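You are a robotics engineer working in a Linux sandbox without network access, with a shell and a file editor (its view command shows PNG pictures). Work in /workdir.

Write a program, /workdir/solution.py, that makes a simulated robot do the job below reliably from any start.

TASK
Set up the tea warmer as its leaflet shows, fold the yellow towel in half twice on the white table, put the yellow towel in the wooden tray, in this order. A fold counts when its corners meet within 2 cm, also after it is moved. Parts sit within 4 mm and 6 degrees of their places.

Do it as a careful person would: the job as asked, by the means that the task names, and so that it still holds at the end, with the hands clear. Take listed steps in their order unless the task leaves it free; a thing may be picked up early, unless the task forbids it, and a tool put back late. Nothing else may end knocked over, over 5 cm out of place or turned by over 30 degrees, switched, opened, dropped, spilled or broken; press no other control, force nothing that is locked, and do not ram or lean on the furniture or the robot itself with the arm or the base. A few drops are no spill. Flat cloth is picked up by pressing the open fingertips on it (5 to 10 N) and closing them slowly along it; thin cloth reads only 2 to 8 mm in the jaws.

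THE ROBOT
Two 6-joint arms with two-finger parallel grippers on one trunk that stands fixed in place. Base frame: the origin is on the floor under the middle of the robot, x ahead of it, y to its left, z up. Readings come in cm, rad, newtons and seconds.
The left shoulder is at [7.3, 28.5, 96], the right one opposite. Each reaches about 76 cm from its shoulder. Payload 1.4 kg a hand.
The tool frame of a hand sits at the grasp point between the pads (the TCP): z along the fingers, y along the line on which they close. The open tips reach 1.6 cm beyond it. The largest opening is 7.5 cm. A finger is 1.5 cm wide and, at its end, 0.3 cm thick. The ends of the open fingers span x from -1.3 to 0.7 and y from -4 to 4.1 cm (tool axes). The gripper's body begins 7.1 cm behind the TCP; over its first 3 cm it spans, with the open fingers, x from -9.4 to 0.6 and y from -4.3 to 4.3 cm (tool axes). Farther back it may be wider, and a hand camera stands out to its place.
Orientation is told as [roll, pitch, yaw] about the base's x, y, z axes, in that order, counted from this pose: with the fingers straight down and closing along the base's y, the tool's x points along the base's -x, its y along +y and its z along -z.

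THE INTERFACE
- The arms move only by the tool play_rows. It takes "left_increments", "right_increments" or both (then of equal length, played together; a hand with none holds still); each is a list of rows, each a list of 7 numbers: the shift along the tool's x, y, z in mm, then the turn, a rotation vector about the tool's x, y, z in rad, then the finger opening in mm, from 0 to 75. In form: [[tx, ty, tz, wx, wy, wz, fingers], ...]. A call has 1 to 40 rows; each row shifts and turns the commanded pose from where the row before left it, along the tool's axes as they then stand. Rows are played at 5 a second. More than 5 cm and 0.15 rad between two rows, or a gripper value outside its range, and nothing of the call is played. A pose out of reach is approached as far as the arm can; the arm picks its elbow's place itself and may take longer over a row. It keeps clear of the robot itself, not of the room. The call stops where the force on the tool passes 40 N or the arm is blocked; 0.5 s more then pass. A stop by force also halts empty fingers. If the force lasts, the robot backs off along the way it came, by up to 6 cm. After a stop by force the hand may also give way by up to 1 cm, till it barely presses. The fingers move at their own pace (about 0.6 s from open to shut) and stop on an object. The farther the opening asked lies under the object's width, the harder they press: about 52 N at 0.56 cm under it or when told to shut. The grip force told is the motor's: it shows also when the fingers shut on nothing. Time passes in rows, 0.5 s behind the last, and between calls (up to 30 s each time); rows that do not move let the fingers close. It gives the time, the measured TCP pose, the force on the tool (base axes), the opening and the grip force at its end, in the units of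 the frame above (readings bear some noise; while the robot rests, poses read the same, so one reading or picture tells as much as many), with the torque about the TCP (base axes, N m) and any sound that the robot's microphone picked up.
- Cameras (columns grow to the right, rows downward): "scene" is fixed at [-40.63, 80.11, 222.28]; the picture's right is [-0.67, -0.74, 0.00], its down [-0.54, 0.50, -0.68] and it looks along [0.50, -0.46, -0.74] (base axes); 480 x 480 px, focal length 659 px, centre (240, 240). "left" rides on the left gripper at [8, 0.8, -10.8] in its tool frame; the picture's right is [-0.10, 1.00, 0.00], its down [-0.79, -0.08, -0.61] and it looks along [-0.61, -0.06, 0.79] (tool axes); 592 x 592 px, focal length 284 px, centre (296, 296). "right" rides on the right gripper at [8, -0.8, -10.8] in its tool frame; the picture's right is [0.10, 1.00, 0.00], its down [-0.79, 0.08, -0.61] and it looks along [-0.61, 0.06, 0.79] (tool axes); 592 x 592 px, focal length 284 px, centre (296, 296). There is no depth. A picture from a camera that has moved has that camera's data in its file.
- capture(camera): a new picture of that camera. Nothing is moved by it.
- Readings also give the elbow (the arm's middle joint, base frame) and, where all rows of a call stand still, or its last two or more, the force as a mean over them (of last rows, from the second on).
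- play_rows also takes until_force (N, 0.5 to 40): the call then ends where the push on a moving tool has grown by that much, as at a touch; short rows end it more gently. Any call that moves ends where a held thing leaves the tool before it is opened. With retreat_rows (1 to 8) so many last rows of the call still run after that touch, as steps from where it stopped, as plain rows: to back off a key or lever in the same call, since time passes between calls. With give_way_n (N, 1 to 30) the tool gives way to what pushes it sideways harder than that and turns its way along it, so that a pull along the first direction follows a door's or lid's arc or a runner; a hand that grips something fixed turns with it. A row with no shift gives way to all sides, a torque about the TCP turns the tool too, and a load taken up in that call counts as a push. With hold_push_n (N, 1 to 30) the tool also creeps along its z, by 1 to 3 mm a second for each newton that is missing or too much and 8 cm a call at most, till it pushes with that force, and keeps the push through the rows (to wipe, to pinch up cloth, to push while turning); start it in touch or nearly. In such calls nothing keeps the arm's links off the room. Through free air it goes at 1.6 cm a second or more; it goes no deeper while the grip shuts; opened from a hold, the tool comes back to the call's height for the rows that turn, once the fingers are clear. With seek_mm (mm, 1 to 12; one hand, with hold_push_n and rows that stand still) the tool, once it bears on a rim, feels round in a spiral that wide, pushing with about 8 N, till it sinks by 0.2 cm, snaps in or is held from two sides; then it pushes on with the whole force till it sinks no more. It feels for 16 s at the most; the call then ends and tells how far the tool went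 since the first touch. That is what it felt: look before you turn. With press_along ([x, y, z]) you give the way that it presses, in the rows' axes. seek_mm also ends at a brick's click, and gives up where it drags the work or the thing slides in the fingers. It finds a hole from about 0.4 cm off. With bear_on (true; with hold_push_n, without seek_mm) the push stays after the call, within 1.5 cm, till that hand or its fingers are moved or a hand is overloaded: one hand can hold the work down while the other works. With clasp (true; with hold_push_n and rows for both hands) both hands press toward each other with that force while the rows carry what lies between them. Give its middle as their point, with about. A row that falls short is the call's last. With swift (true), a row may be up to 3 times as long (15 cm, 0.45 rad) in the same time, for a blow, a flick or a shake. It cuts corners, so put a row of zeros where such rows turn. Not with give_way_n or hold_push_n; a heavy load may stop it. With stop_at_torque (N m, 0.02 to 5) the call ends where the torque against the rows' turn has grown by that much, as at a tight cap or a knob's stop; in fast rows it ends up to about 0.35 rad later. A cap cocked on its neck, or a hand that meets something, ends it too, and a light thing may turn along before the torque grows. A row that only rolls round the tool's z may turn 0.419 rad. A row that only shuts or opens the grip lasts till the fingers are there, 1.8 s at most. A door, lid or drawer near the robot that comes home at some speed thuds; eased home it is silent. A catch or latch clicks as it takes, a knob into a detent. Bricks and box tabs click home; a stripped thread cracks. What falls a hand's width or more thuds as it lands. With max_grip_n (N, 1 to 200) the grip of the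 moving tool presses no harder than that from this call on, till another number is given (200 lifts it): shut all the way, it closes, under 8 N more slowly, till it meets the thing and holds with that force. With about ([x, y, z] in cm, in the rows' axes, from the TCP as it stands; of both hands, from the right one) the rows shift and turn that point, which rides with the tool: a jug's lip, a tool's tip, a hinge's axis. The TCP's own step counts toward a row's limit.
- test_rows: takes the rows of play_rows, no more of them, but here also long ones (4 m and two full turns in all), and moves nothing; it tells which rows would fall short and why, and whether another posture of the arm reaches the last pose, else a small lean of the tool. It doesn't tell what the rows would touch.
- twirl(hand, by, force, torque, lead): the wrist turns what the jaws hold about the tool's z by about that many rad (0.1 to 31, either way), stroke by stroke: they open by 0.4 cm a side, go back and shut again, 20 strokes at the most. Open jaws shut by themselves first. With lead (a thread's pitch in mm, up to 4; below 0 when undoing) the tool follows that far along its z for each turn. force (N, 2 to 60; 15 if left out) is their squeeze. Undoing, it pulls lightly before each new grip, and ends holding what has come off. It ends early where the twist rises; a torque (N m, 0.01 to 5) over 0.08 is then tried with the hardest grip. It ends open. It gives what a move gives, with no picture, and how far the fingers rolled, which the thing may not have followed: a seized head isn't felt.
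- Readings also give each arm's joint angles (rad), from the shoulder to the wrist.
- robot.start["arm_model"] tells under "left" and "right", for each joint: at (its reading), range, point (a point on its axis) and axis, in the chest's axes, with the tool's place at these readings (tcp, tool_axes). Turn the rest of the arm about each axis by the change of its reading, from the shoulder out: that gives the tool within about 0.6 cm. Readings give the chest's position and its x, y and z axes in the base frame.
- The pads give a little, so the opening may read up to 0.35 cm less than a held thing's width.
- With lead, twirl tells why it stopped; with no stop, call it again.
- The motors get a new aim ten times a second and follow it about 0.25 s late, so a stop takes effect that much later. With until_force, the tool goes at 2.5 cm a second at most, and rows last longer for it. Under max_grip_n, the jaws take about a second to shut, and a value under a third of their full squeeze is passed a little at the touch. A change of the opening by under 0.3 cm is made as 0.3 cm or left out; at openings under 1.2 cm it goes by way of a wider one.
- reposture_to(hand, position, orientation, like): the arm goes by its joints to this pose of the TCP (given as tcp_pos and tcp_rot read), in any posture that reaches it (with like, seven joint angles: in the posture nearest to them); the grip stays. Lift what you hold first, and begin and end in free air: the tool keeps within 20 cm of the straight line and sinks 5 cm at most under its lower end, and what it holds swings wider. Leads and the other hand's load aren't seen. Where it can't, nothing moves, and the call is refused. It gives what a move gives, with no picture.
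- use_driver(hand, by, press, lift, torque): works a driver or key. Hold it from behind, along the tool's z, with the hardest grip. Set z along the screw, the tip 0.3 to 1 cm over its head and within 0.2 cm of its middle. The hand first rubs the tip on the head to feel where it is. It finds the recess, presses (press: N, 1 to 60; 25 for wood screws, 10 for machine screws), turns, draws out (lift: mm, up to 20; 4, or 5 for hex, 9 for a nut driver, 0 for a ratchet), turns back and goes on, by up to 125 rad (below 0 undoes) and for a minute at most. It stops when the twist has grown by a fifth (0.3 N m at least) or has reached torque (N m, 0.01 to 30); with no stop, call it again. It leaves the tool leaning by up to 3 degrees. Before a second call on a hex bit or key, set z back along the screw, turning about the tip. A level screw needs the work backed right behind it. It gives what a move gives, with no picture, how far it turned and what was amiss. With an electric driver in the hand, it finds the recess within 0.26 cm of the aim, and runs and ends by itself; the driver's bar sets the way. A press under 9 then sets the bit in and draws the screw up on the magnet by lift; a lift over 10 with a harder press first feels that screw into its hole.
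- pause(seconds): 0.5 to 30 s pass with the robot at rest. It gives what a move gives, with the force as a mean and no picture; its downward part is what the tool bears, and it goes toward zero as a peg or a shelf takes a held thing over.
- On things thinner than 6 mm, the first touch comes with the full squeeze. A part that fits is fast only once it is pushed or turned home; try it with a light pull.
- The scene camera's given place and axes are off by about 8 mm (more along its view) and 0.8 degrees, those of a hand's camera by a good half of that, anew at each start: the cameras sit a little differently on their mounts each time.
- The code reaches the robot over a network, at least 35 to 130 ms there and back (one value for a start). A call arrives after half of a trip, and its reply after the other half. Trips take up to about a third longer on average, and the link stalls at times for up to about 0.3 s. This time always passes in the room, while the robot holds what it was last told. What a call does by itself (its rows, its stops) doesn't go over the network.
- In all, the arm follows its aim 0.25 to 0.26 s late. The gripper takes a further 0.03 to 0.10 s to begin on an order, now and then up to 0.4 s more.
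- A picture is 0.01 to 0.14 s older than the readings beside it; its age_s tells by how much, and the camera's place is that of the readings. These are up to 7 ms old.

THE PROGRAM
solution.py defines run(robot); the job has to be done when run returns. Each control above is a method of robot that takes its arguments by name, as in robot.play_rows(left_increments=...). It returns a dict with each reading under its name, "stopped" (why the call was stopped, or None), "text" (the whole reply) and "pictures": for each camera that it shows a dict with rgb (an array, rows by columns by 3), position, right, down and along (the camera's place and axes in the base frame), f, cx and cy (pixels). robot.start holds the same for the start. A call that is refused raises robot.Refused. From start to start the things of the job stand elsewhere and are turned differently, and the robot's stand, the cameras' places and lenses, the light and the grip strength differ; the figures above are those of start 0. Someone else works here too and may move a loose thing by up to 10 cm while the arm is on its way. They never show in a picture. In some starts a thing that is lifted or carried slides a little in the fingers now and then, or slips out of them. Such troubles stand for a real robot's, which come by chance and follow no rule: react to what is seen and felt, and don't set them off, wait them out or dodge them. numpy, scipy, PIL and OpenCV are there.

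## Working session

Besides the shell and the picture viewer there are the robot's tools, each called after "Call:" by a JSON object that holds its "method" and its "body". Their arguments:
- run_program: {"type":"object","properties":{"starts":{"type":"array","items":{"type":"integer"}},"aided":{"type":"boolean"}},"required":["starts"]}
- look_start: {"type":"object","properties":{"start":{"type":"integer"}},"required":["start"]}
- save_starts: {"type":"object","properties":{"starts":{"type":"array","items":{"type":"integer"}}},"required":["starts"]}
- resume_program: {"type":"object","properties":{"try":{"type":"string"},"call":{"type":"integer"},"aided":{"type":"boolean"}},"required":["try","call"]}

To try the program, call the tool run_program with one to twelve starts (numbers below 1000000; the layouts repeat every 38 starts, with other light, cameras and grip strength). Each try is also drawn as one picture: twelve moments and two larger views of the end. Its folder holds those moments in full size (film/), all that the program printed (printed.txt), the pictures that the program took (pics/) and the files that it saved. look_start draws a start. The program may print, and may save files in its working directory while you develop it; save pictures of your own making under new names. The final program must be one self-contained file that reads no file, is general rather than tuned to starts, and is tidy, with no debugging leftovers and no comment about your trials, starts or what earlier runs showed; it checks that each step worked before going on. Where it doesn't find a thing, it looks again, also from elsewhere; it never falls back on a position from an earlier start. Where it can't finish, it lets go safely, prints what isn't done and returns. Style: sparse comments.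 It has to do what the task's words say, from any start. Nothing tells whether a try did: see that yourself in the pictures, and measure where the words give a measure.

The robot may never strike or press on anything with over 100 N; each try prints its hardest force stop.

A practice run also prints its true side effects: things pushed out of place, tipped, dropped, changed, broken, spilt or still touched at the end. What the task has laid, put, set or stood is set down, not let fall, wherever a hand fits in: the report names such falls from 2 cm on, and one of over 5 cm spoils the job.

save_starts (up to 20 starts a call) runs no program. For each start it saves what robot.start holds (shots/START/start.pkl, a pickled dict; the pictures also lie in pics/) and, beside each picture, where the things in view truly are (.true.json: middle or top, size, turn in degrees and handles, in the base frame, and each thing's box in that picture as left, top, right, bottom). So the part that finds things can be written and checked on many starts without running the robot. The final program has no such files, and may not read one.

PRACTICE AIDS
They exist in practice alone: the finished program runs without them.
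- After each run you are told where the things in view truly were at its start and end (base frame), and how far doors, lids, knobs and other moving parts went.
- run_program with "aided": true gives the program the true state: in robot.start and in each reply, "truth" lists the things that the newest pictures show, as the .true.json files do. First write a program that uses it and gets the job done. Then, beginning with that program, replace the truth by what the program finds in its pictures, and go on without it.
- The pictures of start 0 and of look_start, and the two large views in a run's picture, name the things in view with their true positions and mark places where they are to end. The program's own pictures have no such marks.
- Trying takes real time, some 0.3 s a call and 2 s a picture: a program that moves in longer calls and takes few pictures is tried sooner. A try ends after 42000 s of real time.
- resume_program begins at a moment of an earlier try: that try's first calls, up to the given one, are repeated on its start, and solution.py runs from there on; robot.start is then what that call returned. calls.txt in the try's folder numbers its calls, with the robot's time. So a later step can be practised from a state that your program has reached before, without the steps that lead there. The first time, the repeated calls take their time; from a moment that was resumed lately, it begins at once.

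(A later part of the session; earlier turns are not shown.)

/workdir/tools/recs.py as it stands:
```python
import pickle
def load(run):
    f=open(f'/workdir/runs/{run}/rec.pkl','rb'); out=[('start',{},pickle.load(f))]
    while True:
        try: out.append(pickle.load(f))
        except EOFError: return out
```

```bash
cd /workdir && cat src/c_vision.py; cat dev/rec.py dev/lab.py dev/x13.py dev/x15.py dev/x2.py
```

```text
# ---------------------------------------------------------------- pictures

HAND = 15  # label of the fingers in a rendering; parts are numbered from 1
CLEAR_ROWS = 385  # below this row a hand camera sees its own gripper


def ramp(v, low, high):
    return np.clip((v - low) / (high - low), 0, 1)


class View:
    """A white-balanced picture with the pose of its camera."""

    def __init__(self, picture, white):
        self.rgb = picture['rgb']
        self.f, self.centre = picture['f'], np.array([picture['cx'], picture['cy']])
        self.pose = pose(picture['position'], turn(turn_of(np.c_[picture['right'], picture['down'], picture['along']])))
        image = cv2.GaussianBlur(self.rgb.astype(np.float32), (0, 0), 0.7)
        pixels = image[:CLEAR_ROWS:3, ::3].reshape(-1, 3) + 1
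        if white is None:
            white = np.median(image[470:560, 230:370], axis=(0, 1))
        for spread in (0.2, 0.1, 0.06):
            ratio = pixels / white
            level = ratio.mean(1)
            neutral = np.ptp(ratio, axis=1) < spread * level
            neutral &= level > 0.65 * np.percentile(level, 90)
            if neutral.sum() > 300:
                white = np.median(pixels[neutral], axis=0)
        self.white = white
        self.image = image / white.astype(np.float32)
        self.likeness, self.lost = {}, []

    def project(self, X):
        Y = (X - self.pose[:3, 3]) @ self.pose[:3, :3]
        return Y[..., :2] / np.maximum(Y[..., 2:], 0.5) * self.f + self.centre, Y[..., 2]

    def on_plane(self, pixels, z):
        rays = np.insert((np.asarray(pixels) - self.centre) / self.f, 2, 1.0, axis=-1) @ self.pose[:3, :3].T
        return self.pose[:3, 3] + rays * (z - self.pose[2, 3]) / np.minimum(rays[..., 2:], -0.05)

    def like(self, colour):
        """How much each pixel looks like the colour, from 0 to 1."""
        if not self.likeness:
            r, g, b = cv2.split(cv2.GaussianBlur(self.image, (0, 0), 1.0))
            level = (r + g + b) / 3
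            green, yellow = (g - r) / (level + 0.1), ((r + g) / 2 - b) / (level + 0.1)
            neutral = ramp(green, 0.18, 0.08) * ramp(yellow, 0.25, 0.12)
            ground = cv2.blur(cv2.dilate(cv2.medianBlur(level, 5), np.ones((15, 15))), (15, 15))
            self.likeness = {
                'green': ramp(green, 0.08, 0.2) * ramp(yellow - green, 0.25, 0.1),
                'yellow': ramp(yellow, 0.12, 0.3) * ramp(green, 0.05, -0.02),
                'olive': ramp(yellow, 0.15, 0.3) * ramp(green, -0.06, 0.0) * ramp(yellow - green, 0.05, 0.2) * ramp(level, 0.7, 0.55),
                'brown': ramp(-green, 0.2, 0.35) * ramp(level, 0.75, 0.6),
                'table': ramp(np.hypot(green, yellow), 0.11, 0.07) * ramp(level, 0.25, 0.4),
                'black': ramp(level, 0.6, 0.4) * neutral,
                'grey': ramp(level / ground, 0.92, 0.72) * neutral * ramp(level, 0.15, 0.3),
            }
        return self.likeness[colour]


def lookup(image, pixels, outside=0):
    """Nearest values of a half-size or full-size map of the picture."""
    at = np.floor(pixels * (image.shape[1] / 592)).astype(int)
    inside = (at >= 0).all(-1) & (at[..., 0] < image.shape[1]) & (at[..., 1] < image.shape[0])
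    return np.where(inside, image[at[..., 1] * inside, at[..., 0] * inside], outside)


def render(view, clouds):
    """Half-size depth and label maps of labelled point clouds."""
    key = np.full((CLEAR_ROWS // 2, 296), 1e7, np.float32)
    for label, cloud in clouds:
        u, depth = view.project(cloud)
        keep = (depth > 2) & (u >= 0).all(1) & (u[:, 0] < 592) & (u[:, 1] < CLEAR_ROWS - 1)
        u = (u[keep] / 2).astype(int)
        np.minimum.at(key.ravel(), u[:, 1] * 296 + u[:, 0], (np.round(depth[keep] * 50) * 16 + label).astype(np.float32))
    key = cv2.erode(key, np.ones((3, 3))).astype(int)
    return key // 16 / 50, key % 16


def edge_offsets(image, pixels, normals, channels, reach):
    """Where along each normal its channel drops most sharply, and by how much."""
    s = np.arange(-np.ceil(reach.max()) - 2, np.ceil(reach.max()) + 2.1, 0.5)
    at = (pixels[:, None] + s[:, None] * normals[:, None] - 0.5).astype(np.float32)
    values = cv2.remap(image, at[..., 0], at[..., 1], cv2.INTER_LINEAR, borderMode=cv2.BORDER_REPLICATE)
    values = (values * channels[:, None]).sum(2)
    drop, s = values[:, :-4] - values[:, 4:], s[2:-2]
    drop = np.where((channels > 0).all(1, keepdims=True), abs(drop), drop)
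    near = s / reach[:, None]
    i, j = np.arange(len(drop)), (drop * np.exp(-0.5 * near ** 2) * (abs(near) <= 1)).argmax(1)
    for _ in range(3):
        j = np.clip(j, 1, len(s) - 2)
        j = np.clip(j + (drop[i, j + 1] > drop[i, j]) - (drop[i, j - 1] > drop[i, j]), 1, len(s) - 2)
    a, b, c = drop[i, j - 1], drop[i, j], drop[i, j + 1]
    return s[j] + 0.5 * np.clip(0.5 * (a - c) / np.minimum(a - 2 * b + c, -1e-6), -1, 1), b


def image_normals(view, X, N):
    """Pixels, unit normals in the picture, and pixels per cm of shift, for edge points X with normals N."""
    u, depth = view.project(X)
    n = (N @ view.pose[:3, :3])[:, :2]
    return u, unit(n), N * (view.f / np.maximum(depth, 0.5) / np.maximum(norm(n, axis=1), 1e-3))[:, None]


def camera_mount(view, reading, opening):
    """The camera's pose in the frame of the fingers, fitted to their outline in a picture of the empty hand."""
    sides = []
    for s in (1, -1):
        corners = (FINGER_OUTLINE + [0, opening / 2, 0]) * [1, s, 1]
        for a, b, n in zip(corners, corners[1:], (12, 12, 2, 4, 22)):
            sides += [np.r_[a + (b - a) * t, (b - a) * s] for t in 0.05 + 0.9 * (np.arange(n) + 0.5) / n]
    X, tangents = np.split(np.array(sides), 2, axis=1)
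    nominal = view.pose = inv(reading) @ view.pose
    prior = np.repeat([0.35, 0.005], 3) ** -2.0
    for reach in (24, 18, 14, 10, 6, 4, 3, 2, 2):
        N = unit(np.cross(tangents, X - view.pose[:3, 3]))
        u, n, a = image_normals(view, X, N * np.sign(N[0, 1]))
        image = np.log(view.image + 0.25) if reach > 4 else view.image * 1.6
        e, strength = edge_offsets(image, u, n, np.tile(DARK, (len(X), 1)), np.full(len(X), reach))
        w = (strength > 0.1) / (1 + (e / max(0.5, reach / 2.5)) ** 2) ** 2 / 0.09
        J = -np.c_[a, np.cross(X - view.pose[:3, 3], a)]
        step = np.linalg.solve(J.T @ (J * w[:, None]) + np.diag(prior), J.T @ (w * e) + prior * gap(view.pose, nominal))
        view.pose = nudged(view.pose, step)
    return view.pose, np.mean((abs(e) < 0.8) & (strength > 0.1))


# ---------------------------------------------------------------- what is where

OUTLINE_CHANNEL = {'green': GREEN, 'yellow': YELLOW, 'black': DARK, 'grey': DARK, 'olive': np.array([-0.3, 0.0, -0.7]),
                   'brown': np.array([0.4, -0.5, -0.5])}
ON_TABLE = (0.5, 0.5, 0.02, 0.002, 0.002, 0.04)


class World:
    """One Kalman filter over the arms' errors and the parts' poses, fed by edges in the hand cameras' pictures."""

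    def __init__(self, arms):
        self.arms = arms
        self.things = all_things()
        self.slots, size = {}, 0
        for item, n in [(arm, len(Arm.SPREAD)) for arm in arms] + [(thing, 6) for thing in self.things.values()]:
            self.slots[item], size = slice(size, size + n), size + n
        self.cov = np.eye(size)
        for arm in arms:
            self.forget(arm, Arm.SPREAD)

    def forget(self, item, spread):
        slot = self.slots[item]
        self.cov[slot], self.cov[:, slot] = 0, 0
        self.cov[slot, slot] = np.diag(np.square(spread))

    def loosen(self, thing, amount):
        """Allows for a shift on its base, or for a slide and a swing between the fingers."""
        if thing.holder is None:
            ways = np.diag([1, 1, 0, 0, 0, 0.1 * bool(thing.symmetry)])
        else:
            ways = np.diag([1, 0.2, 1, 0.04, 0.14, 0.04]) * ([1, 1, 1, 0, 0, 0] if thing.name == 'ball' else 1)
            ways[4, :3] = np.cross(ways[4, 3:], thing.pose[:3, 3])
        self.cov[self.slots[thing], self.slots[thing]] += ways.T @ ways * amount ** 2

    def arm_moved(self, arm, before):
        local = slice(self.slots[arm].stop - 6, self.slots[arm].stop)
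        keep = arm.persistence(before)
        arm.errors[-6:] *= keep
        self.cov[local] *= keep
        self.cov[:, local] *= keep
        self.cov[local, local] += np.diag((1 - keep ** 2) * Arm.SPREAD[-6:] ** 2)

    def put(self, thing, T, spread, holder=None):
        thing.pose, thing.holder = T if holder is None else inv(holder.pose) @ T, holder
        self.forget(thing, spread)

    def known(self):
        return [thing for thing in self.things.values() if thing.pose is not None]

    def trusted(self, view, *also):
        return [thing for thing in self.known() if thing in also or thing not in view.lost]

    def clearance(self, poses, opening, skip=(), held=None, fingers=COARSE_FINGER):
        """For each pose of a hand, how far it and what it holds stay from the parts."""
        clouds = [both_fingers(fingers, opening), HAND_BODY] + ([apply(held.pose, held.tree.data[::5])] if held else [])
        slack = np.concatenate([np.full(len(cloud), s) for cloud, s in zip(clouds, (0.1, 0.6, 0.2))])
        T = np.array(poses)
        X = np.vstack(clouds) @ T[:, :3, :3].transpose(0, 2, 1) + T[:, None, :3, 3]
        room = np.where(slack > 0.5, X[..., 2] - TABLE - 1, 3.0)
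        for thing in self.known():
            if thing.holder is None and thing not in skip:
                Y = apply(inv(thing.pose), X)
                near = (Y[..., 2] < thing.height + 3) & (norm(Y[..., :2], axis=2) < thing.radius + 3)
                distance = thing.tree.query(Y[near], distance_upper_bound=3.6)[0]
                room[near] = np.minimum(room[near], distance - np.broadcast_to(slack, near.shape)[near])
        return room.min(1)

    def snapshot(self):
        return self.cov.copy(), [arm.errors.copy() for arm in self.arms], [thing.pose for thing in self.things.values()]

    def restore(self, snapshot):
        self.cov = snapshot[0].copy()
        for arm, errors in zip(self.arms, snapshot[1]):
            arm.errors = errors.copy()
        for thing, T in zip(self.things.values(), snapshot[2]):
            thing.pose = T

    def correct(self, x):
        for arm in self.arms:
            arm.errors = arm.errors + x[self.slots[arm]]
        for thing in self.known():
            thing.pose = nudged(thing.pose, x[self.slots[thing]])

    def rendering(self, view, arm, things):
        view.pose = arm.pose @ arm.mount
        labels = list(self.things.values())
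        clouds = [(labels.index(thing) + 1, apply(thing.place, thing.cloud)) for thing in things]
        return render(view, clouds + [(HAND, apply(arm.pose, both_fingers(FINGER, arm.width)))])

    def visible_edges(self, view, arm, things):
        depths, labels = self.rendering(view, arm, self.known())
        colours = np.array(['table'] + [thing.colour for thing in self.things.values()] + ['hand'] * HAND)
        near_hand = cv2.dilate((labels == HAND).astype(np.uint8), np.ones((3, 3)))
        found = {}
        for thing in things:
            T = thing.place
            E = thing.edges(apply(inv(T), view.pose[:3, 3]))
            X = apply(T, E[:, :3])
            u, n, _ = image_normals(view, X, E[:, 3:6] @ T[:3, :3].T)
            depth = view.project(X)[1]
            outline = ~E[:, 6:].any(1)
            behind, within = colours[lookup(labels, u + 6 * n)], lookup(labels, u - 2 * n)
            ok = (u > 5).all(1) & (u[:, 0] < 587) & (depth > 3) & (lookup(near_hand, u, 1) == 0)
            ok &= (within == list(self.things).index(thing.name) + 1) & (lookup(depths, u) > depth - np.where(outline, 3.0, 1.0))
            ok &= ~outline | ((behind != thing.colour) & (behind != 'hand') & (lookup(depths, u + 6 * n) > depth - 0.5))
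            E[outline, 6:] = OUTLINE_CHANNEL.get(thing.colour, 0)
            if thing.colour in ('black', 'grey'):
                E[outline & (behind == 'green'), 6:] = -GREEN
            if ok.sum() >= 12:
                first = np.unique(np.c_[u[ok] // 4, outline[ok]], axis=0, return_index=True)[1]
                found[thing] = E[ok][first]
        return found

    def jacobian(self, arm, thing, X, a):
        """How the filter's terms move the part's points X along a, as seen from the hand."""
        J = np.zeros((len(X), len(self.cov)))
        J[:, self.slots[thing]] = np.c_[a, np.cross(X - thing.place[:3, 3], a)]
        if thing.holder is arm:
            J[:, self.slots[thing]] = J[:, self.slots[thing]] @ np.kron(np.eye(2), arm.pose[:3, :3])
        else:
            J[:, self.slots[arm]] = -np.c_[a, np.cross(X - arm.pose[:3, 3], a)] @ arm.error_terms
        return J

    def rough_step(self, view, arm, things):
        """Tries out the three main ways in which the filter's errors can shift the picture."""
        rows, flows = [], []
        for thing, E in self.visible_edges(view, arm, things).items():
            E = E[::1 + len(E) // 30]
            X = apply(thing.place, E[:, :3])
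            u, n, _ = image_normals(view, X, E[:, 3:6] @ thing.place[:3, :3].T)
            slopes = np.stack([view.project(X + d)[0] - u for d in 0.01 * np.eye(3)], 2) * 100
            rows.append(np.c_[u, n, E[:, 6:]])
            flows.append(self.jacobian(arm, thing, X.repeat(2, 0), slopes.reshape(-1, 3)))
        if not rows:
            return np.zeros(len(self.cov))
        (u, n, channels), root = np.split(np.vstack(rows), [2, 4], axis=1), np.linalg.cholesky(self.cov)
        shifts, sizes, ways = np.linalg.svd(np.vstack(flows) @ root, full_matrices=False)
        counts = np.minimum(sizes[:3] / np.sqrt(len(u)) * 1.6, (18, 12, 4)).astype(int)
        tries = np.stack(np.meshgrid(*(np.arange(-k, k + 1) * 4 / (k + 0.5) for k in counts)), -1).reshape(-1, 3)
        at = u + (tries * sizes[:3] @ shifts[:, :3].T).reshape(len(tries), -1, 2)
        inner, outer = (cv2.remap(view.image, (at + s * n).astype(np.float32), None, cv2.INTER_NEAREST,
                                  borderMode=cv2.BORDER_REPLICATE) for s in (-3, 3))
        drop = ((inner - outer) * channels).sum(2)
        scores = ramp(np.where((channels > 0).all(1), abs(drop), drop), 0.03, 0.2).mean(1) - 0.012 * (tries ** 2).sum(1)
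        return root @ (tries[scores.argmax()] @ ways[:3])

    def fit(self, view, arm, things, rough=False):
        """Updates the filter from one picture. Gives, for each part in view, the share of its edges that were met."""
        prior = np.linalg.inv(self.cov)
        x = self.rough_step(view, arm, things) if rough else np.zeros(len(self.cov))
        self.correct(x)
        for stage, widest in enumerate((12, 9, 7, 5, 4, 3, 2, 2) if rough else (28, 18, 11, 7, 4, 3, 2, 2)):
            view.pose = arm.pose @ arm.mount
            if stage in (0, 2, 4):
                edges = self.visible_edges(view, arm, things)
            info, pull, met = prior.copy(), -prior @ x, {}
            for thing, E in edges.items():
< truncated lines 285-329 >
...lack' else E
            origins.append(tile + grid)
            scores.append(self.match(view, thing, E[::max(1, len(E) // 45)], origins[-1], free))
        origins, scores = np.vstack(origins), np.hstack(scores) * 1.0
        scores *= ((origins[:, :2] > low) & (origins[:, :2] < high)).all(1)
        for _ in range(3):
            best = scores.argmax()
            if scores[best] < 0.45:
                return
            yield origins[best], scores[best]
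            scores[norm(origins - origins[best], axis=1) < 3] = 0

    def scan_yaw(self, view, arm, thing):
        """Turns a part about its axis to where its notches, arms or handle show best."""
        free = self.rendering(view, arm, [])[1] == 0
        origin = thing.place[:3, 3]
        if thing.name == 'warmer':
            u = view.project(origin + around(721)[:-1, None] * np.linspace(5.72, 6.0, 4)[:, None] + 5 * UP)[0]
            at = (u - 0.5).astype(np.float32)
            rim = np.log(cv2.remap(view.image, at[..., 0], at[..., 1], cv2.INTER_LINEAR).mean(1) + 0.05)
            seen = ndimage.minimum_filter1d(lookup(free, u).all(1), 21, mode='wrap')
            odd = ramp(norm(rim - ndimage.median_filter(rim, (61, 1), mode='wrap'), axis=1), 0.05, 0.25) * seen
            window = 1.5 * (abs(np.arange(-30, 31)) <= 10) - 0.5
            scores = ndimage.convolve1d(odd, window / 42, mode='wrap').reshape(4, -1).sum(0)
            yaws = np.arange(180) / 2
        else:
            yaws, scores = np.arange(0, thing.symmetry, thing.symmetry / 90), []
            for yaw in yaws:
                R = turn(UP * np.radians(yaw))
                E = thing.edges((view.pose[:3, 3] - origin) @ R)
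                E = E[norm(E[:, :2], axis=1) > (2.6 if thing.name == 'grate' else 6.0)][::3]
                scores.append(self.match(view, thing, np.c_[E[:, :3] @ R.T, E[:, 3:6] @ R.T], origin[None], free)[0])
        return yaws[np.argmax(scores)], np.max(scores)

    def best_of(self, view, arm, thing, poses, keep=False):
        """Fits the part from each of the poses and takes the one whose edges are met best."""
        before, fits = self.snapshot(), []
        for T in ([None] if keep else []) + poses:
            self.restore(before)
            if T is not None:
                self.put(thing, T, ON_TABLE)
            share = self.fit(view, arm, self.trusted(view, thing)).get(thing, 0)
            fits.append(((share - 0.7) * len(view.edges.get(thing, ())) + 8 * (T is None), share, self.snapshot()))
        _, share, state = max(fits, key=lambda fit: fit[0])
        self.restore(state)
        return share

    def turns(self, view, arm, thing):
        """The poses that a scan round the part's axis suggests."""
        yaw = self.scan_yaw(view, arm, thing)[0] if thing.name != 'tray' else 0.0
        return [pose(thing.pose[:3, 3], turn(UP * np.radians(yaw + flip))) for flip in range(0, thing.symmetry, 180)]

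    def find(self, view, arm, thing, low, high, z=TABLE, needed=0.42):
        """Searches a rectangle for a part standing at height z and takes the best fit into the filter."""
        thing.pose, thing.holder = None, None
        before, best = self.snapshot(), (needed, None)
        for origin, score in list(self.candidates(view, arm, thing, z, low, high)):
            if score < best[0]:
                break
            self.restore(before)
            poses = [pose(origin)]
            if thing.symmetry:
                self.put(thing, poses[0], ON_TABLE)
                if thing.colour == 'green':
                    self.fit(view, arm, self.trusted(view, thing))
                poses = self.turns(view, arm, thing)
                self.restore(before)
            share = self.best_of(view, arm, thing, poses)
            log('     cand', thing.name, origin, round(score, 2), round(share, 2))
            if share ** 2 * score > best[0]:
                best = share ** 2 * score, self.snapshot()
        self.restore(best[1] or before)
        return best[1] is not None


def outermost(E, eye):
    """Which edges lie on the hull of the whole figure."""
    rays = E[:, :3] - eye
    rays = rays[:, :2] / rays[:, 2:]
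    sides = ConvexHull(rays).equations
    return (rays @ sides[:, :2].T + sides[:, 2]).max(1) > -0.15 / eye[2]


# ======== development wrapper ========
import pickle, time, traceback
np.set_printoptions(precision=2, suppress=True, linewidth=220)
_LOG = open('dev.txt', 'w', buffering=1)
def log(*a): print(*a, file=_LOG)
def _strip(r):
    r = dict(r)
    if 'pictures' in r: r['pictures'] = {c: {k: v for k, v in p.items() if k != 'rgb'} for c, p in r['pictures'].items()}
    return r
class Rec:
    def __init__(s, robot):
        s.r = robot; s.start = robot.start; s.Refused = robot.Refused; s.n = 0; s.truth = {}
        s.f = open('rec.pkl', 'wb'); pickle.dump(robot.start, s.f); s.note(robot.start)
    def note(s, r):
        s.seen = [t['name'] for t in r.get('truth') or []]
        for t in r.get('truth') or []: s.truth[t['name']] = t
    def __getattr__(s, name):
        def call(**k):
            t = time.time(); s.n += 1
            r = getattr(s.r, name)(**k); s.note(r)
            pickle.dump((name, k, _strip(r)), s.f); s.f.flush()
            if name == 'play_rows':
                o = {a: b for a, b in k.items() if 'incre' not in a and a != 'press_along'}
                for h in ('left', 'right'):
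                    if h + '_increments' in k:
                        log(f'  #{s.n} t{r["clock"]:.0f} {h[0]} n{len(k[h+"_increments"])}', np.array(r[h + '_tcp_pos']), np.degrees(r[h + '_tcp_rot']).round(0), 'F', r[h + '_force'], 'w', r[h + '_width'], r[h + '_finger_force'], o or '', (r['stopped'] or (r['text'].split('arm can: ')[1] if 'arm can: ' in r['text'] else ''))[:75], r.get('sound') or '', f'{time.time()-t:.1f}s')
            else: log(f'  #{s.n}', name, k, f'{time.time()-t:.1f}s')
            return r
        return call
_NAMES={'green tea warmer':'warmer','tealight':'tealight','cross grate':'grate','green teapot':'teapot','ginger piece':'ginger','steel infuser':'infuser','blooming tea ball':'ball','green teapot lid':'lid'}
def _overlay(view):
    im = view.rgb[:400].copy()
    for th, E in view.edges_before.items():
        if th.pose is None: continue
        T = th.place; u, n, a = image_normals(view, apply(T, E[:, :3]), E[:, 3:6] @ T[:3, :3].T)
        e, b = edge_offsets(view.image, u, n, E[:, 6:], np.full(len(E), 3.)); ok = (b > .04) & (abs(e) < .6 + 1.5 * np.hypot(.35, .025 * norm(a, axis=1)))
        for q, k in zip(u, ok): cv2.circle(im, (int(q[0]), int(q[1])), 1, (0, 0, 255) if k else (255, 0, 0), -1)
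    return im
def debug_look(worker, arm, view):
    log('     met', ' '.join(f'{t.name[:5]}:{m:.2f}/{len(view.edges.get(t, []))}' for t, m in view.met.items()), 'lost' if view.lost else '', [t.name for t in view.lost] or '')
    cv2.imwrite(f'ov_{worker.robot.n:03d}.jpg', _overlay(view)[..., ::-1], [1, 88])
def log_truth(robot, worker):
    T = {_NAMES[n]: t for n, t in robot.truth.items() if n in _NAMES}
    if 'warmer' in T:
        w = np.array(T['warmer']['centre']); out = []
        for n, z in dict(tealight=-1.1, grate=2.3, teapot=7.3, ginger=4.2, infuser=8.9, ball=7.6, lid=13.0).items():
            if n in T:
                d = np.array(T[n]['centre']) - w - [0, 0, z] - (.18 * heading(T[n]['yaw']) if n == 'teapot' else 0)
                if norm(d[:2]) < 5: out.append(f"{n[:5]}:{d[0]:.1f},{d[1]:.1f},{d[2]:.1f}" + (f" y{wrap(T[n]['yaw'] - T['warmer']['yaw'], 90):.0f}" if n in ('grate', 'teapot') else '') + (f" t{T[n]['tilt']}" if T[n]['tilt'] else ''))
        log('TRUTH', ' | '.join(out))
def save_state(worker, name='state.pkl'):
    keys = ('errors', 'mount', 'white', 'opening', 'held')
    pickle.dump(dict(n=worker.robot.n, start={k: v for k, v in worker.robot.start.items() if k != 'pictures'}, cov=worker.world.cov, corners=getattr(worker, 'corners', None), keep=getattr(worker, 'keep', None), arms=[{k: getattr(a, k) for k in keys} for a in worker.arms], things={n: t.pose for n, t in worker.things.items()}), open(name, 'wb'))
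    log('STATE', name, 'call', worker.robot.n)
def load_state(robot, path):
    import base64, zlib; S = pickle.loads(zlib.decompress(base64.b64decode(path))); now = robot.start; robot.start = S['start']
    worker = Worker(robot); worker.world.cov = S['cov']; worker.corners = S.get('corners'); worker.keep = S.get('keep')
    for a, d in zip(worker.arms, S['arms']):
        a.__dict__.update(d)
        if a.side + '_tcp_pos' in now: a.read(now)
    for n, T in S['things'].items(): worker.things[n].pose = T
    robot.start = dict(S['start'], **now); robot.n = S['n']
    return worker
STARTS={0: [20.0, -52.1, 98.9, 27.4, -0.1, 96.8], 1: [30.7, -24.6, 103.2, 27.0, 4.5, 100.8], 2: [22.2, -50.5, 96.8, 26.5, 6.3, 96.8], 3: [29.6, -15.5, 99.3, 30.4, 13.8, 101.1], 4: [34.8, -18.7, 96.8, 30.6, 13.2, 96.8], 5: [21.8, -50.9, 96.7, 27.1, 3.4, 96.8], 6: [32.2, -36.0, 96.8, 27.1, -0.9, 96.8], 7: [20.0, -52.4, 96.8, 27.3, 1.1, 96.8], 8: [31.8, -30.9, 96.8, 26.8, 5.2, 96.8], 9: [31.4, -30.0, 96.8, 27.1, 3.3, 96.8], 10: [18.1, -53.7, 102.2, 27.3, 0.8, 96.9], 11: [24.9, -47.7, 96.7, 31.4, 11.3, 96.8], 12: [32.5, -28.5, 99.1, 27.3, 2.0, 96.9], 13: [24.2, -48.4, 96.7, 30.9, 12.2, 96.8], 14: [18.8, -53.0, 96.8, 27.3, 0.9, 96.8], 15: [23.8, -49.2, 96.6, 31.4, 11.3, 96.8], 16: [18.2, -53.0, 96.8, 27.2, 2.6, 96.8], 17: [31.0, -24.4, 101.9, 27.0, 4.1, 96.8], 18: [18.8, -52.8, 96.7, 27.4, 1.2, 96.8], 19: [31.9, -28.8, 96.8, 27.2, 2.3, 96.8], 20: [31.2, -24.1, 96.8, 26.7, 5.0, 96.7], 21: [31.6, -39.7, 96.8, 26.9, -4.2, 96.8], 22: [33.1, -21.7, 96.8, 26.6, 5.9, 96.8], 23: [17.1, -53.5, 96.8, 27.2, -1.3, 96.9], 24: [33.7, -28.6, 96.8, 26.8, 5.2, 96.9], 25: [32.8, -21.9, 99.7, 26.5, 6.3, 100.6], 26: [18.6, -52.8, 96.8, 27.2, 2.5, 96.9], 27: [24.4, -48.7, 96.7, 31.6, 11.2, 96.8], 28: [30.5, -25.0, 102.6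, 26.7, 5.9, 100.8], 29: [32.5, -30.9, 96.8, 27.3, 1.9, 99.1], 30: [30.8, -24.7, 96.8, 27.2, 2.8, 96.8], 31: [31.1, -24.2, 96.8, 32.1, 8.9, 96.8], 32: [34.5, -31.0, 96.8, 27.0, 4.5, 96.8], 33: [23.4, -49.0, 96.8, 31.9, 9.7, 96.8], 34: [26.0, -46.8, 101.0, 30.6, 13.7, 99.5], 35: [21.2, -51.0, 96.8, 27.2, 1.9, 96.9], 36: [31.9, -23.2, 103.0, 27.0, 4.2, 96.8], 37: [30.3, -25.2, 102.1, 26.6, 6.5, 96.8]}
def which(robot):
    p = np.r_[robot.start['right_tcp_pos'], robot.start['left_tcp_pos']]
    return min(STARTS, key=lambda s: norm(p - STARTS[s]))
def debug_picture(t, arm): t.worker.robot.capture(camera=arm.side)
def debug_plan(t, p):
    im = np.clip(p.image * 200, 0, 255).astype(np.uint8) * p.seen[..., None]
    im[p.cloth & ~morph(p.cloth, cv2.MORPH_ERODE, .15)] = (255, 0, 0)
    cv2.imwrite(f'plan_{t.worker.robot.n:03d}.jpg', im[::-1, ::-1, ::-1])
def truth_of(t):
    r = t.worker.robot; T = r.truth.get('yellow towel', dict(own_corners=np.zeros((4, 3)), top_z=0)); return np.array(T['own_corners']), T
def debug_corners(t, tag):
    C, T = truth_of(t); log('TOWEL', tag, 'mine', t.corners.ravel().round(1), 'true', C.ravel().round(1), 'top', T['top_z'], 'open', T.get('lies_open'))
def result(t, tag):
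    C, T = truth_of(t); d = lambda a, b: (C[a] - C[b]).round(1)
    log('RESULT', tag, '#', t.worker.robot.n, '0-3', d(0, 3), '1-2', d(1, 2)[:2], *(('flap', (C[0] + C[3] - C[1] - C[2])[:2].round(1) / 2, 'max', norm(C[:, None] - C, axis=2).max().round(1)) if tag != 'fold1' else ()), 'top', round(T['top_z'] - 74, 1))
def quick_start(robot):
    """Calibrates the right arm on the loose parts and pretends that the stack stands."""
    w = Worker(robot); w.picture(w.left); w.park(w.left); tea = TeaWarmer(w)
    for x, y, z, yaw, lean in SEARCH_POSES[:3] + [(42, -14, 98, 25, 20), (34, -8, 96, -15, 5)]:
        w.travel(w.right, aim((x, y, z), yaw, lean)); tea.look()
    w.park(w.right); pretend(w); return w
def pretend(w):
    real = w.world.clearance; th = w.things
    def clearance(*a, **k):
        keep = th['teapot'].pose, th['lid'].pose; c = th['warmer'].pose[:3, 3]
        th['teapot'].pose, th['lid'].pose = upright(c + 5.38 * UP, -135), pose(c + 13.6 * UP)
        r = real(*a, **k); th['teapot'].pose, th['lid'].pose = keep; return r
    w.world.clearance = clearance
def debug_hang(t, arms, stopped):
    m = np.mean([tip_of(a) for a in arms], axis=0)
    log('   hang', t.worker.robot.n, (m - [0, 0, 74]).round(1), [a.width for a in arms], stopped or '', (truth_of(t)[0] - on_table(m)).ravel().round(1))
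def pack_sheet(s):
    if s is None: return None
    d = dict(s.__dict__); p = d.pop('plan'); d['_plan'] = dict(seen=p.seen, cloth=p.cloth, yellow=np.uint8(np.clip(p.yellow * morph(p.cloth, cv2.MORPH_DILATE, 1) * 40, 0, 255))); return d
def unkeep(t, w):
    if w.keep: t.brink = w.keep[0]
    if w.keep and len(w.keep) > 1 and w.keep[1]:
        d = dict(w.keep[1]); p = Plan.__new__(Plan); p.__dict__.update(d.pop('_plan')); p.yellow = p.yellow / 40.; t.sheet = Sheet.__new__(Sheet); t.sheet.__dict__.update(d, plan=p)
VAR = {}
def run(robot):
    robot = Rec(robot)
    try:
        if 'STATE' in globals():
            w = load_state(robot, STATE); pretend(w); t = Towel(w); t.corners = w.corners; v = V
            unkeep(t, w)
        else:
            v = VAR.get(which(robot), VAR.get('all', ({}, {}, {}))); w = quick_start(robot); t = Towel(w); t.find(); w.corners = t.corners; save_state(w)
        if any(v): log('RESULT variant', v)
        def keep(name): w.corners = t.corners; w.keep = t.brink, pack_sheet(t.sheet); save_state(w, name)
        if v[0] is not None:
            t.first_fold(**v[0]); debug_picture(t, t.left); result(t, 'fold1'); keep('state1.pkl')
        if v[1] is not None:
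            t.second_fold(**v[1]); debug_picture(t, t.left); result(t, 'fold2'); keep('state2.pkl')
        if v[2] is not None:
            t.turn_round(); result(t, 'turned'); keep('state3.pkl'); t.into_tray(**v[2]); w.travel(t.left, w.overview(t.left, np.insert(t.corners, 2, TABLE, axis=1))); t.see(t.left, 1.2); result(t, 'end')
    except Exception:
        log(traceback.format_exc()); print(traceback.format_exc()[-100:])
def run(robot):
    robot = Rec(robot)
    try:
        w = load_state(robot, STATE); pretend(w); t = Towel(w); t.corners = w.corners
        unkeep(t, w)
        L, R = w.arms; arm = L
        def keep(name): w.corners = t.corners; w.keep = t.brink, pack_sheet(t.sheet); save_state(w, name)
        def look(tag):
            t.survey(.8, 1); result(t, tag); log('RESULT   ', truth_of(t)[0].ravel().round(1))
        g = dict(globals(), **locals()); exec(V, g)
    except Exception:
        log(traceback.format_exc()); print(traceback.format_exc()[-100:])
def run(robot):
    robot = Rec(robot)
    try:
        worker = Worker(robot)
        worker.park(worker.left)
        TeaWarmer(worker).set_up()
        robot.capture(camera='scene'); log_truth(robot, worker)
        worker.park(worker.right)
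        save_state(worker)
    except Exception:
        log(traceback.format_exc()); print(traceback.format_exc()[-150:])
```

```bash
cd /workdir && cat tools/res.sh tools/ed.py tools/rb.sh tools/build.sh tools/pm.py; ls runs | tail -20; tools/res.sh 069 'fed|STATE|miss|rim|inside|located|stroked|released|turning|slid|far corner' | cut -c1-200
```

```text
#!/bin/sh
# res.sh [run number] [pattern to drop]
cd /workdir; n=${1:-$(ls runs | tail -1 | cut -c1-3)}
for d in runs/${n}_*; do echo "== $d"; grep -E "^RESULT|Error|Failed|STATE" $d/dev.txt | grep -vE "${2:-located|fed|STATE}" | sed 's/^RESULT //; s/  */ /g; s/\[ /[/g; s/ \]/]/g' | cut -c1-170; done
def sub(path, old, new, count=1):
    path = {'A':'src/a_core.py','B':'src/b_shapes.py','C':'src/c_vision.py','D':'src/d_motion.py','E':'src/e_tea.py','F':'src/f_cloth.py','G':'src/g_towel.py'}.get(path, path)
    s = open(path).read()
    assert old in s, (path, old)
    open(path, 'w').write(s.replace(old, new, count))
#!/bin/sh
# rb.sh xN run/state.pkl [lines]
cd /workdir; x=$1; st=$2; shift; shift; tools/build.sh $x "$@"; python tools/emb.py $st >> solution.py
#!/bin/sh
cd /workdir; x=$1; shift; cat src/*.py dev/rec.py dev/lab.py dev/$x.py > solution.py; for l in "$@"; do echo "$l" >> solution.py; done; python -m pyflakes solution.py 2>/dev/null; python -m py_compile solution.py
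"""pm.py cols w crop(x0,y0,x1,y1|full) run:call,call ... -> view/m.png (pictures by call number)"""
import sys,glob,cv2,numpy as np,pickle
sys.path.insert(0,'/workdir/tools')
from recs import load
cols,w=int(sys.argv[1]),int(sys.argv[2]); crop=None if sys.argv[3]=='full' else list(map(int,sys.argv[3].split(',')))
ims=[]; cv2.imwrite('/workdir/view/m.png',np.zeros((8,8,3),np.uint8))
for a in sys.argv[4:]:
    run,sel=a.split(':'); run=glob.glob(f'/workdir/runs/{run}*')[0] if '_' not in run else '/workdir/runs/'+run
    L=[l.split() for l in open(run+'/dev.txt') if l.startswith('  #') and ' capture ' in l]
    files=sorted(glob.glob(run+'/pics/*.png'))[-len(L):]; by={int(l[0][1:]):f for l,f in zip(L,files)}; ks=sorted(by)
    for s in sel.split(','):
        if s[0]=='p': fs=[(s,glob.glob(f'{run}/plan_{int(s[1:]):03d}.jpg')[0])]
        elif '-' in s[1:]: lo,hi=s.rstrip('lrs').split('-'); fs=[(k,by[k]) for k in ks if int(lo)<=k<=int(hi) and (s[-1].isdigit() or by[k].split('_')[-1][0]==s[-1])]
        else: k=ks[int(s)] if s[0]=='-' else min(ks,key=lambda k:abs(k-int(s)+.1)); fs=[(k,by[k])]
        for k,f in fs:
            im=cv2.imread(f); h=w if not crop else w*(crop[3]-crop[1])//(crop[2]-crop[0])
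            if crop and s[0]!='p' and 'scene' not in f: im=im[crop[1]:crop[3],crop[0]:crop[2]]
            if 'scene' in f: im=im[100:480,0:380]
            sc=min(w/im.shape[1],h/im.shape[0]); im=cv2.resize(im,None,fx=sc,fy=sc,interpolation=cv2.INTER_AREA if sc<1 else cv2.INTER_CUBIC)
            o=np.zeros((h,w,3),np.uint8); o[:im.shape[0],:im.shape[1]]=im[:h,:w]
            cv2.putText(o,f'{run.split("/")[-1].replace("_start","/")} #{k}{f.split("_")[-1][0] if s[0]!="p" else ""}',(3,13),0,.45,(0,0,255),1,16); ims.append(o)
ims+=[ims[0]*0]*(-len(ims)%cols)
cv2.imwrite('/workdir/view/m.png',np.vstack([np.hstack(ims[i:i+cols]) for i in range(0,len(ims),cols)]))
060_start2
061_start11
062_start11
063_start11
064_start2
065_start2
066_start2
067_start2
068_start14
068_start21
068_start3
068_start34
069_start0
069_start14
069_start15
069_start19
069_start21
069_start8
070_start15
071_start15
== runs/069_start0
held [0.23, 0.26]
fold1 # 167 0-3 [-1.5 1.4 4.7] 1-2 [8.5 6.2] top 5.1
tab 45.0 0.0 true [48.6 50.1] [-0.06 -1.46] [5.1 0.4]
scooped 0.17 0.4 [5.8 1.6 0.6 6.8 -1.5 -2.7]
overhang 1.8 0.61 [0.6 1.4] -3 0.24 back 4.9
landed [0.8 -0.9 3.1] [4.7 -3.5 3.7 -3.5 -6. -6.7 0.6 8.4]
fold2 # 199 0-3 [-0.5 -9.8 2.] 1-2 [11.3 1.4] flap [7.1 4.7] max 16.6 top 5.3
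 raise Failed('lost sight of the towel')
<run_path>.Failed: lost sight of the towel
== runs/069_start14
held [0.22, 0.24]
fold1 # 87 0-3 [0.1 0.9 0.8] 1-2 [-1.3 1.7] top 3.8
tab 51.9 1.8 true [55.8 55.7] [-0.24 -1.14] [3.6 2.8]
scooped 0.2 2.2 [6.9 0.5 0.1 6.9 -0.5 -0.6]
overhang 3.6 4.01 [1.25 -0.4] -7 0.31 back 5.2
landed [0.1 -0.5 1.8] [5.6 -3.7 4.5 -3.2 5.8 -4.9 6. -3.3]
fold2 # 116 0-3 [-0.4 -0.4 0.2] 1-2 [-1.3 1.7] flap [0.75 0.55] max 2.1 top 4.1
turned # 138 0-3 [-0.5 0.2 0.2] 1-2 [1.4 1.1] flap [0.55 -0.45] max 1.8 top 3.8
touched 1.0 [0.11 -0.11 -0.64] [-2.7 1. 3.2]
under [0.13 -3.08 -0.56] [-1.7 -0.3 2.2]
taken 0.34
taken # 151 0-3 [-0.6 0.1 0.2] 1-2 [1.5 1.1] flap [0.65 -0.5] max 1.9 top 4.0
tail [4.2 3.6 4.5 4.6] [1.5 0.6 0.6 1.2]
end # 162 0-3 [-0.5 -0.4 0.3] 1-2 [1.8 -0.8] flap [0.55 0.4] max 2.0 top 3.8
== runs/069_start15
held [0.21, 0.22]
fold1 # 96 0-3 [0.2 1.9 -2.] 1-2 [1.6 1.4] top 4.7
tab 44.7 2.6 true [44.7 44.5] [2.25 0.35] [1.9 3.9]
scooped 0.17 2.8 [7.8 1.3 1. 7.6 -1. 0.7]
overhang 4.2 5.68 [-0.75 -1.45] -8 0.43 back 7.0
landed [-0. -0.1 1.4] [7.5 -0.8 7.8 -4.6 6.2 -6. 5.1 9.8]
fold2 # 125 0-3 [2.4 -10.6 0.1] 1-2 [1.6 1.4] flap [-0.7 9.8] max 15.8 top 3.8
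turned # 149 0-3 [-11.1 -1.4 0.1] 1-2 [1.5 -1.7] flap [9.5 0.15] max 15.8 top 3.5
touched 0.2 [-0.05 0.05 -0.8] [-2.2 0.7 3.1]
under [0.17 -2.64 -0.78] [0.7 1.8 2.9]
taken 0.22
taken # 161 0-3 [-10.8 -1.5 0.2] 1-2 [1.5 -1.7] flap [9.75 0.1] max 15.9 top 3.9
tail [3.1 3.1 4.9 6.1] [0.9 0.6 0.6 0.9]
end # 172 0-3 [-10.3 -2.8 0.] 1-2 [1.7 -1.8] flap [9.9 0.4] max 15.9 top 4.8
== runs/069_start19
held [0.21, 0.21]
fold1 # 94 0-3 [0.4 2.2 -1.8] 1-2 [1.3 1.5] top 4.3
tab 46.6 2.5 true [45.5 45.1] [2.22 0.03] [2. 3.8]
scooped 0.24 2.8 [6.8 2.9 0.6 6.6 0.8 0.7]
overhang 4.2 4.67 [-0.8 -0.4] -6 0.67 back 7.2
landed [0.4 -0.3 1.8] [5.8 -4.5 6.6 -3.2 5.4 -4.7 5.7 -4.2]
fold2 # 123 0-3 [0.1 -0.3 0.3] 1-2 [1.2 1.5] flap [-0.25 -0.4] max 1.9 top 3.9
turned # 149 0-3 [-0.5 -0.1 0.4] 1-2 [1.6 -1.2] flap [-0.55 0.35] max 2.0 top 3.1
touched -0.0 [-0.1 -0.02 -0.84] [-1.7 0.9 2.6]
under [-0.14 -3.03 -0.8] [-1.1 1.8 2.]
taken 0.31
taken # 160 0-3 [-0.4 -0.1 0.3] 1-2 [1.6 -1.2] flap [-0.5 0.35] max 2.0 top 3.4
tail [5. 2.3 5.5 5.1] [1.3 0.6 0.6 0.9]
end # 171 0-3 [-0.7 -0.2 0.4] 1-2 [2.2 -3.1] flap [-0.95 1.15] max 3.8 top 4.0
== runs/069_start21
held [0.22, 0.22]
fold1 # 120 0-3 [-0.4 0.9 -1.6] 1-2 [0. 1.1] top 3.8
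tab 40.5 2.9 true [39.9 40.3] [1.61 0.71] [0.6 2.2]
scooped 0.15 2.8 [6.9 1.1 -3.1 6.6 0.4 -1.1]
overhang 4.2 5.59 [-0.55 -1.3] 8 0.45 back 7.4
landed [0. -0.1 1.6] [13.3 12.4 6. -5.7 6.1 -6.8 5.8 -3.7]
fold2 # 149 0-3 [7.5 16.1 -0.5] 1-2 [-0.1 1.1] flap [3.5 10.6] max 20.5 top 3.0
turned # 220 0-3 [17.4 3.5 -0.2] 1-2 [0.9 0.9] flap [9.35 4.4] max 19.6 top 2.9
touched 0.7 [0.07 -0.07 -0.45] [-0.9 0.7 1.6]
under [1.41 -2.71 0.07] [0.3 1.3 -0.8]
taken 0.3
taken # 231 0-3 [17.2 3.5 -0.5] 1-2 [0.9 0.8] flap [9.65 4.35] max 19.8 top 4.5
tail [-2.2 -1.8 -1.6 0.1] [2.9 2. 1.8 1.1]
end # 242 0-3 [15.6 -2.1 1.8] 1-2 [0.7 -0.2] flap [9.75 0.75] max 17.9 top 4.5
== runs/069_start8
held [0.22, 0.19]
fold1 # 82 0-3 [0. 2.3 -1.4] 1-2 [1.6 1.7] top 3.7
tab 56.0 2.0 true [55.2 55.2] [1.46 -0.84] [2.2 3.6]
scooped 0.19 2.4 [7. 1.9 0.5 7. -0.2 0.2]
overhang 3.8 3.64 [1.75 0.35] 2 0.77 back 6.0
landed [0. -0.2 1.5] [7.1 -3.4 6.9 -2.6 5.2 -4.3 7.2 -2.7]
fold2 # 112 0-3 [-0.1 -0.7 0.3] 1-2 [1.6 1.7] flap [1.15 0.4] max 2.6 top 3.5
turned # 137 0-3 [-1.1 0.3 0.5] 1-2 [1.8 -1.6] flap [0.25 -0.95] max 2.6 top 3.6
touched 1.1 [-0.08 -0.1 -0.77] [-3.2 1.1 4.3]
under [0.14 -2.89 -0.75] [-3.7 5.4 5.5]
taken 0.29
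taken # 151 0-3 [-1. 0.3 0.4] 1-2 [1.8 -1.6] flap [0.3 -0.95] max 2.6 top 3.3
tail [3.3 1.5 4.9 3.2] [1.2 0.6 0.6 0.9]
end # 162 0-3 [-1.2 0. 0.3] 1-2 [2.3 -3.3] flap [0.05 0.05] max 4.0 top 4.4
```

```bash
cd /workdir && sed -n 1,200p runs/069_start0/dev.txt | grep -vE "^  #.* [lr] n[0-9]+ " | cut -c1-190 | head -100
```

```text
  #1 capture {'camera': 'left'} 0.9s
   mount left [  7.67   0.95 -10.97] 0.9807692307692307
   travel left [27. 40. 99.] 0 height 99.0 miss [ 0.15 -0.16  0.14]
   travel right [ 36. -36.  99.] 0 height 99.0 miss [ 0.02 -0.08  0.03]
  #4 capture {'camera': 'right'} 0.6s
   mount right [  7.73  -0.95 -10.33] 0.9711538461538461
     met   
     cand teapot [ 56.2 -55.8  74. ] 0.86 0.94
     cand warmer [ 55.4 -29.4  74. ] 0.98 0.99
     cand lid [ 39.  -61.4  74. ] 0.91 0.91
     cand tealight [ 44.2 -33.8  74. ] 0.88 1.0
     cand ball [ 39.8 -25.8  74.3] 0.55 1.0
     cand infuser [ 57.4 -42.6  74. ] 0.81 0.94
     cand ginger [ 45.  -42.2  74. ] 0.95 1.0
   travel right [ 28. -42.  97.] -10 height 98.8 miss [-0.15 -0.17 -0.08]
  #6 capture {'camera': 'right'} 0.6s
     met warme:1.00/37 teapo:0.91/54 lid:0.93/46 teali:1.00/18 ball:1.00/29 ginge:1.00/16 infus:0.81/48  
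   travel right [ 30. -22.  96.] 15 height 96.7 miss [ 0.11  0.36 -0.2 ]
  #8 capture {'camera': 'right'} 0.5s
     wide warmer 0.01 0.98
     wide infuser 0.28 0.85
     wide tealight 0.15 1.0
     wide ball 0.16 0.38
     wide teapot 0.04 0.91
     wide ginger 0.0 0.0
     met warme:1.00/57 teapo:0.93/56 teali:1.00/26 infus:0.86/58 lost ['ball', 'ginger']
     cand grate [ 39.4 -39.   74. ] 0.75 0.99
   travel right [ 42. -14.  98.] 25 height 98.0 miss [-0.04 -0.    0.17]
  #10 capture {'camera': 'right'} 0.7s
     met warme:0.94/218  
   travel right [34. -8. 96.] -15 height 97.8 miss [ 0.02 -0.13 -0.05]
  #12 capture {'camera': 'right'} 0.5s
     wide ball 0.08 1.0
     met warme:0.17/30 grate:0.09/96 teapo:0.13/46 teali:0.00/20 ball:0.86/28 infus:0.43/7 lost ['ginger']
   travel right [ 27. -40.  99.] 0 height 99.0 miss [0.35 0.09 0.29]
   travel left [ 41.03 -11.91 102.37] -45 height 102.4 miss [-0.07 -0.17 -0.49]
  #15 capture {'camera': 'left'} 0.9s
     wide ball 0.25 0.23
     met warme:0.08/147 grate:0.05/105 teapo:0.09/92 lid:0.00/35 teali:0.00/29 ginge:0.64/11 infus:0.24/37 lost ['ball']
   travel left [ 45.83 -16.43  97.85] -45 height 104.4 miss [0.09 0.35 0.27]
  #17 capture {'camera': 'left'} 0.5s
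     wide warmer 0.02 0.1
     wide grate 0.0 0.09
     wide teapot 0.02 0.01
     wide infuser 0.25 0.27
     wide lid 0.0 0.0
     wide tealight 0.0 0.0
     met ginge:0.71/17 lost ['warmer', 'grate', 'teapot', 'lid', 'tealight', 'infuser']
   travel left [ 42.  28. 101.] 0 height 101.0 miss [-0.18  0.06 -0.17]
  #19 capture {'camera': 'left'} 0.5s
     met   
     cand tray [56.  25.8 74. ] 0.46 1.0
   travel left [44. 16. 98.] -25 height 99.2 miss [ 0.01 -0.26 -0.33]
  #21 capture {'camera': 'left'} 0.5s
     wide warmer 0.04 0.16
     wide teapot 0.05 0.24
     wide infuser 0.13 0.24
     wide ball 0.35 0.59
     wide tealight 0.0 0.9
     met teali:1.00/15 tray:1.00/149 lost ['warmer', 'teapot', 'ball', 'ginger', 'infuser']
   travel left [38.  2. 98.] -30 height 98.0 miss [0.26 0.11 0.05]
  #23 capture {'camera': 'left'} 0.5s
     wide teapot 0.04 0.16
     wide warmer 0.23 0.26
     wide grate 0.03 0.2
     wide infuser 0.21 0.28
     wide lid 0.0 0.12
     wide ball 0.38 0.3
     met ginge:0.00/6 tray:1.00/82 lost ['warmer', 'grate', 'teapot', 'lid', 'tealight', 'ball', 'infuser']
   travel left [38. 34. 96.] 25 height 98.2 miss [-0.05 -0.02 -0.19]
  #25 capture {'camera': 'left'} 0.5s
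     met tray:0.99/188  
STATE state.pkl call 25
   travel left [36.78 -2.61 98.23] 0 height 98.2 miss [ 0.13  0.09 -0.12]
  #27 capture {'camera': 'left'} 0.5s
     wide warmer 0.13 0.12
     wide infuser 0.1 0.28
     wide ball 0.22 0.26
     wide tealight 0.0 1.0
     wide teapot 0.0 0.0
     met grate:0.67/6 teali:1.00/11 tray:0.83/120 lost ['warmer', 'teapot', 'ball', 'infuser']
   travel left [35.41 -2.44 98.23] 0 height 98.2 miss [-0.24 -0.19  0.36]
  #29 capture {'camera': 'left'} 0.5s
     wide warmer 0.13 0.15
     wide infuser 0.19 0.28
     wide ball 0.11 0.24
     met teali:1.00/18 tray:1.00/124 lost ['warmer', 'teapot', 'ball', 'infuser']
   travel left [35.73 -6.74 98.23] 15 height 98.2 miss [ 0.09  0.08 -0.45]
  #31 capture {'camera': 'left'} 0.6s
     wide warmer 0.09 0.13
     wide infuser 0.23 0.33
     wide ball 0.08 0.24
     met tray:0.98/133 lost ['warmer', 'ball', 'infuser']
TOWEL rough mine [ 34.9  15.3  36.5 -23.2  68.3 -21.8  66.7  16.6] true [ 35.4  16.2  74.2  36.6 -20.   74.3  66.7 -19.9  74.1  65.5  16.4  74.1] top 74.3 open 1.0
   travel left [46.74 -3.57 79.8 ] -39 height 98.6 miss [  3.19   1.11 -18.84]
   press left 37 [-0.4  0.   2.2] slope [-0.1] 4.4
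  #39 capture {'camera': 'left'} 0.7s
   travel left [44.55 -0.78 94.22] -45 height 94.2 miss [ 0.16  0.06 -0.42]
  #42 capture {'camera': 'left'} 0.7s
     wide grate 0.21 0.16
```

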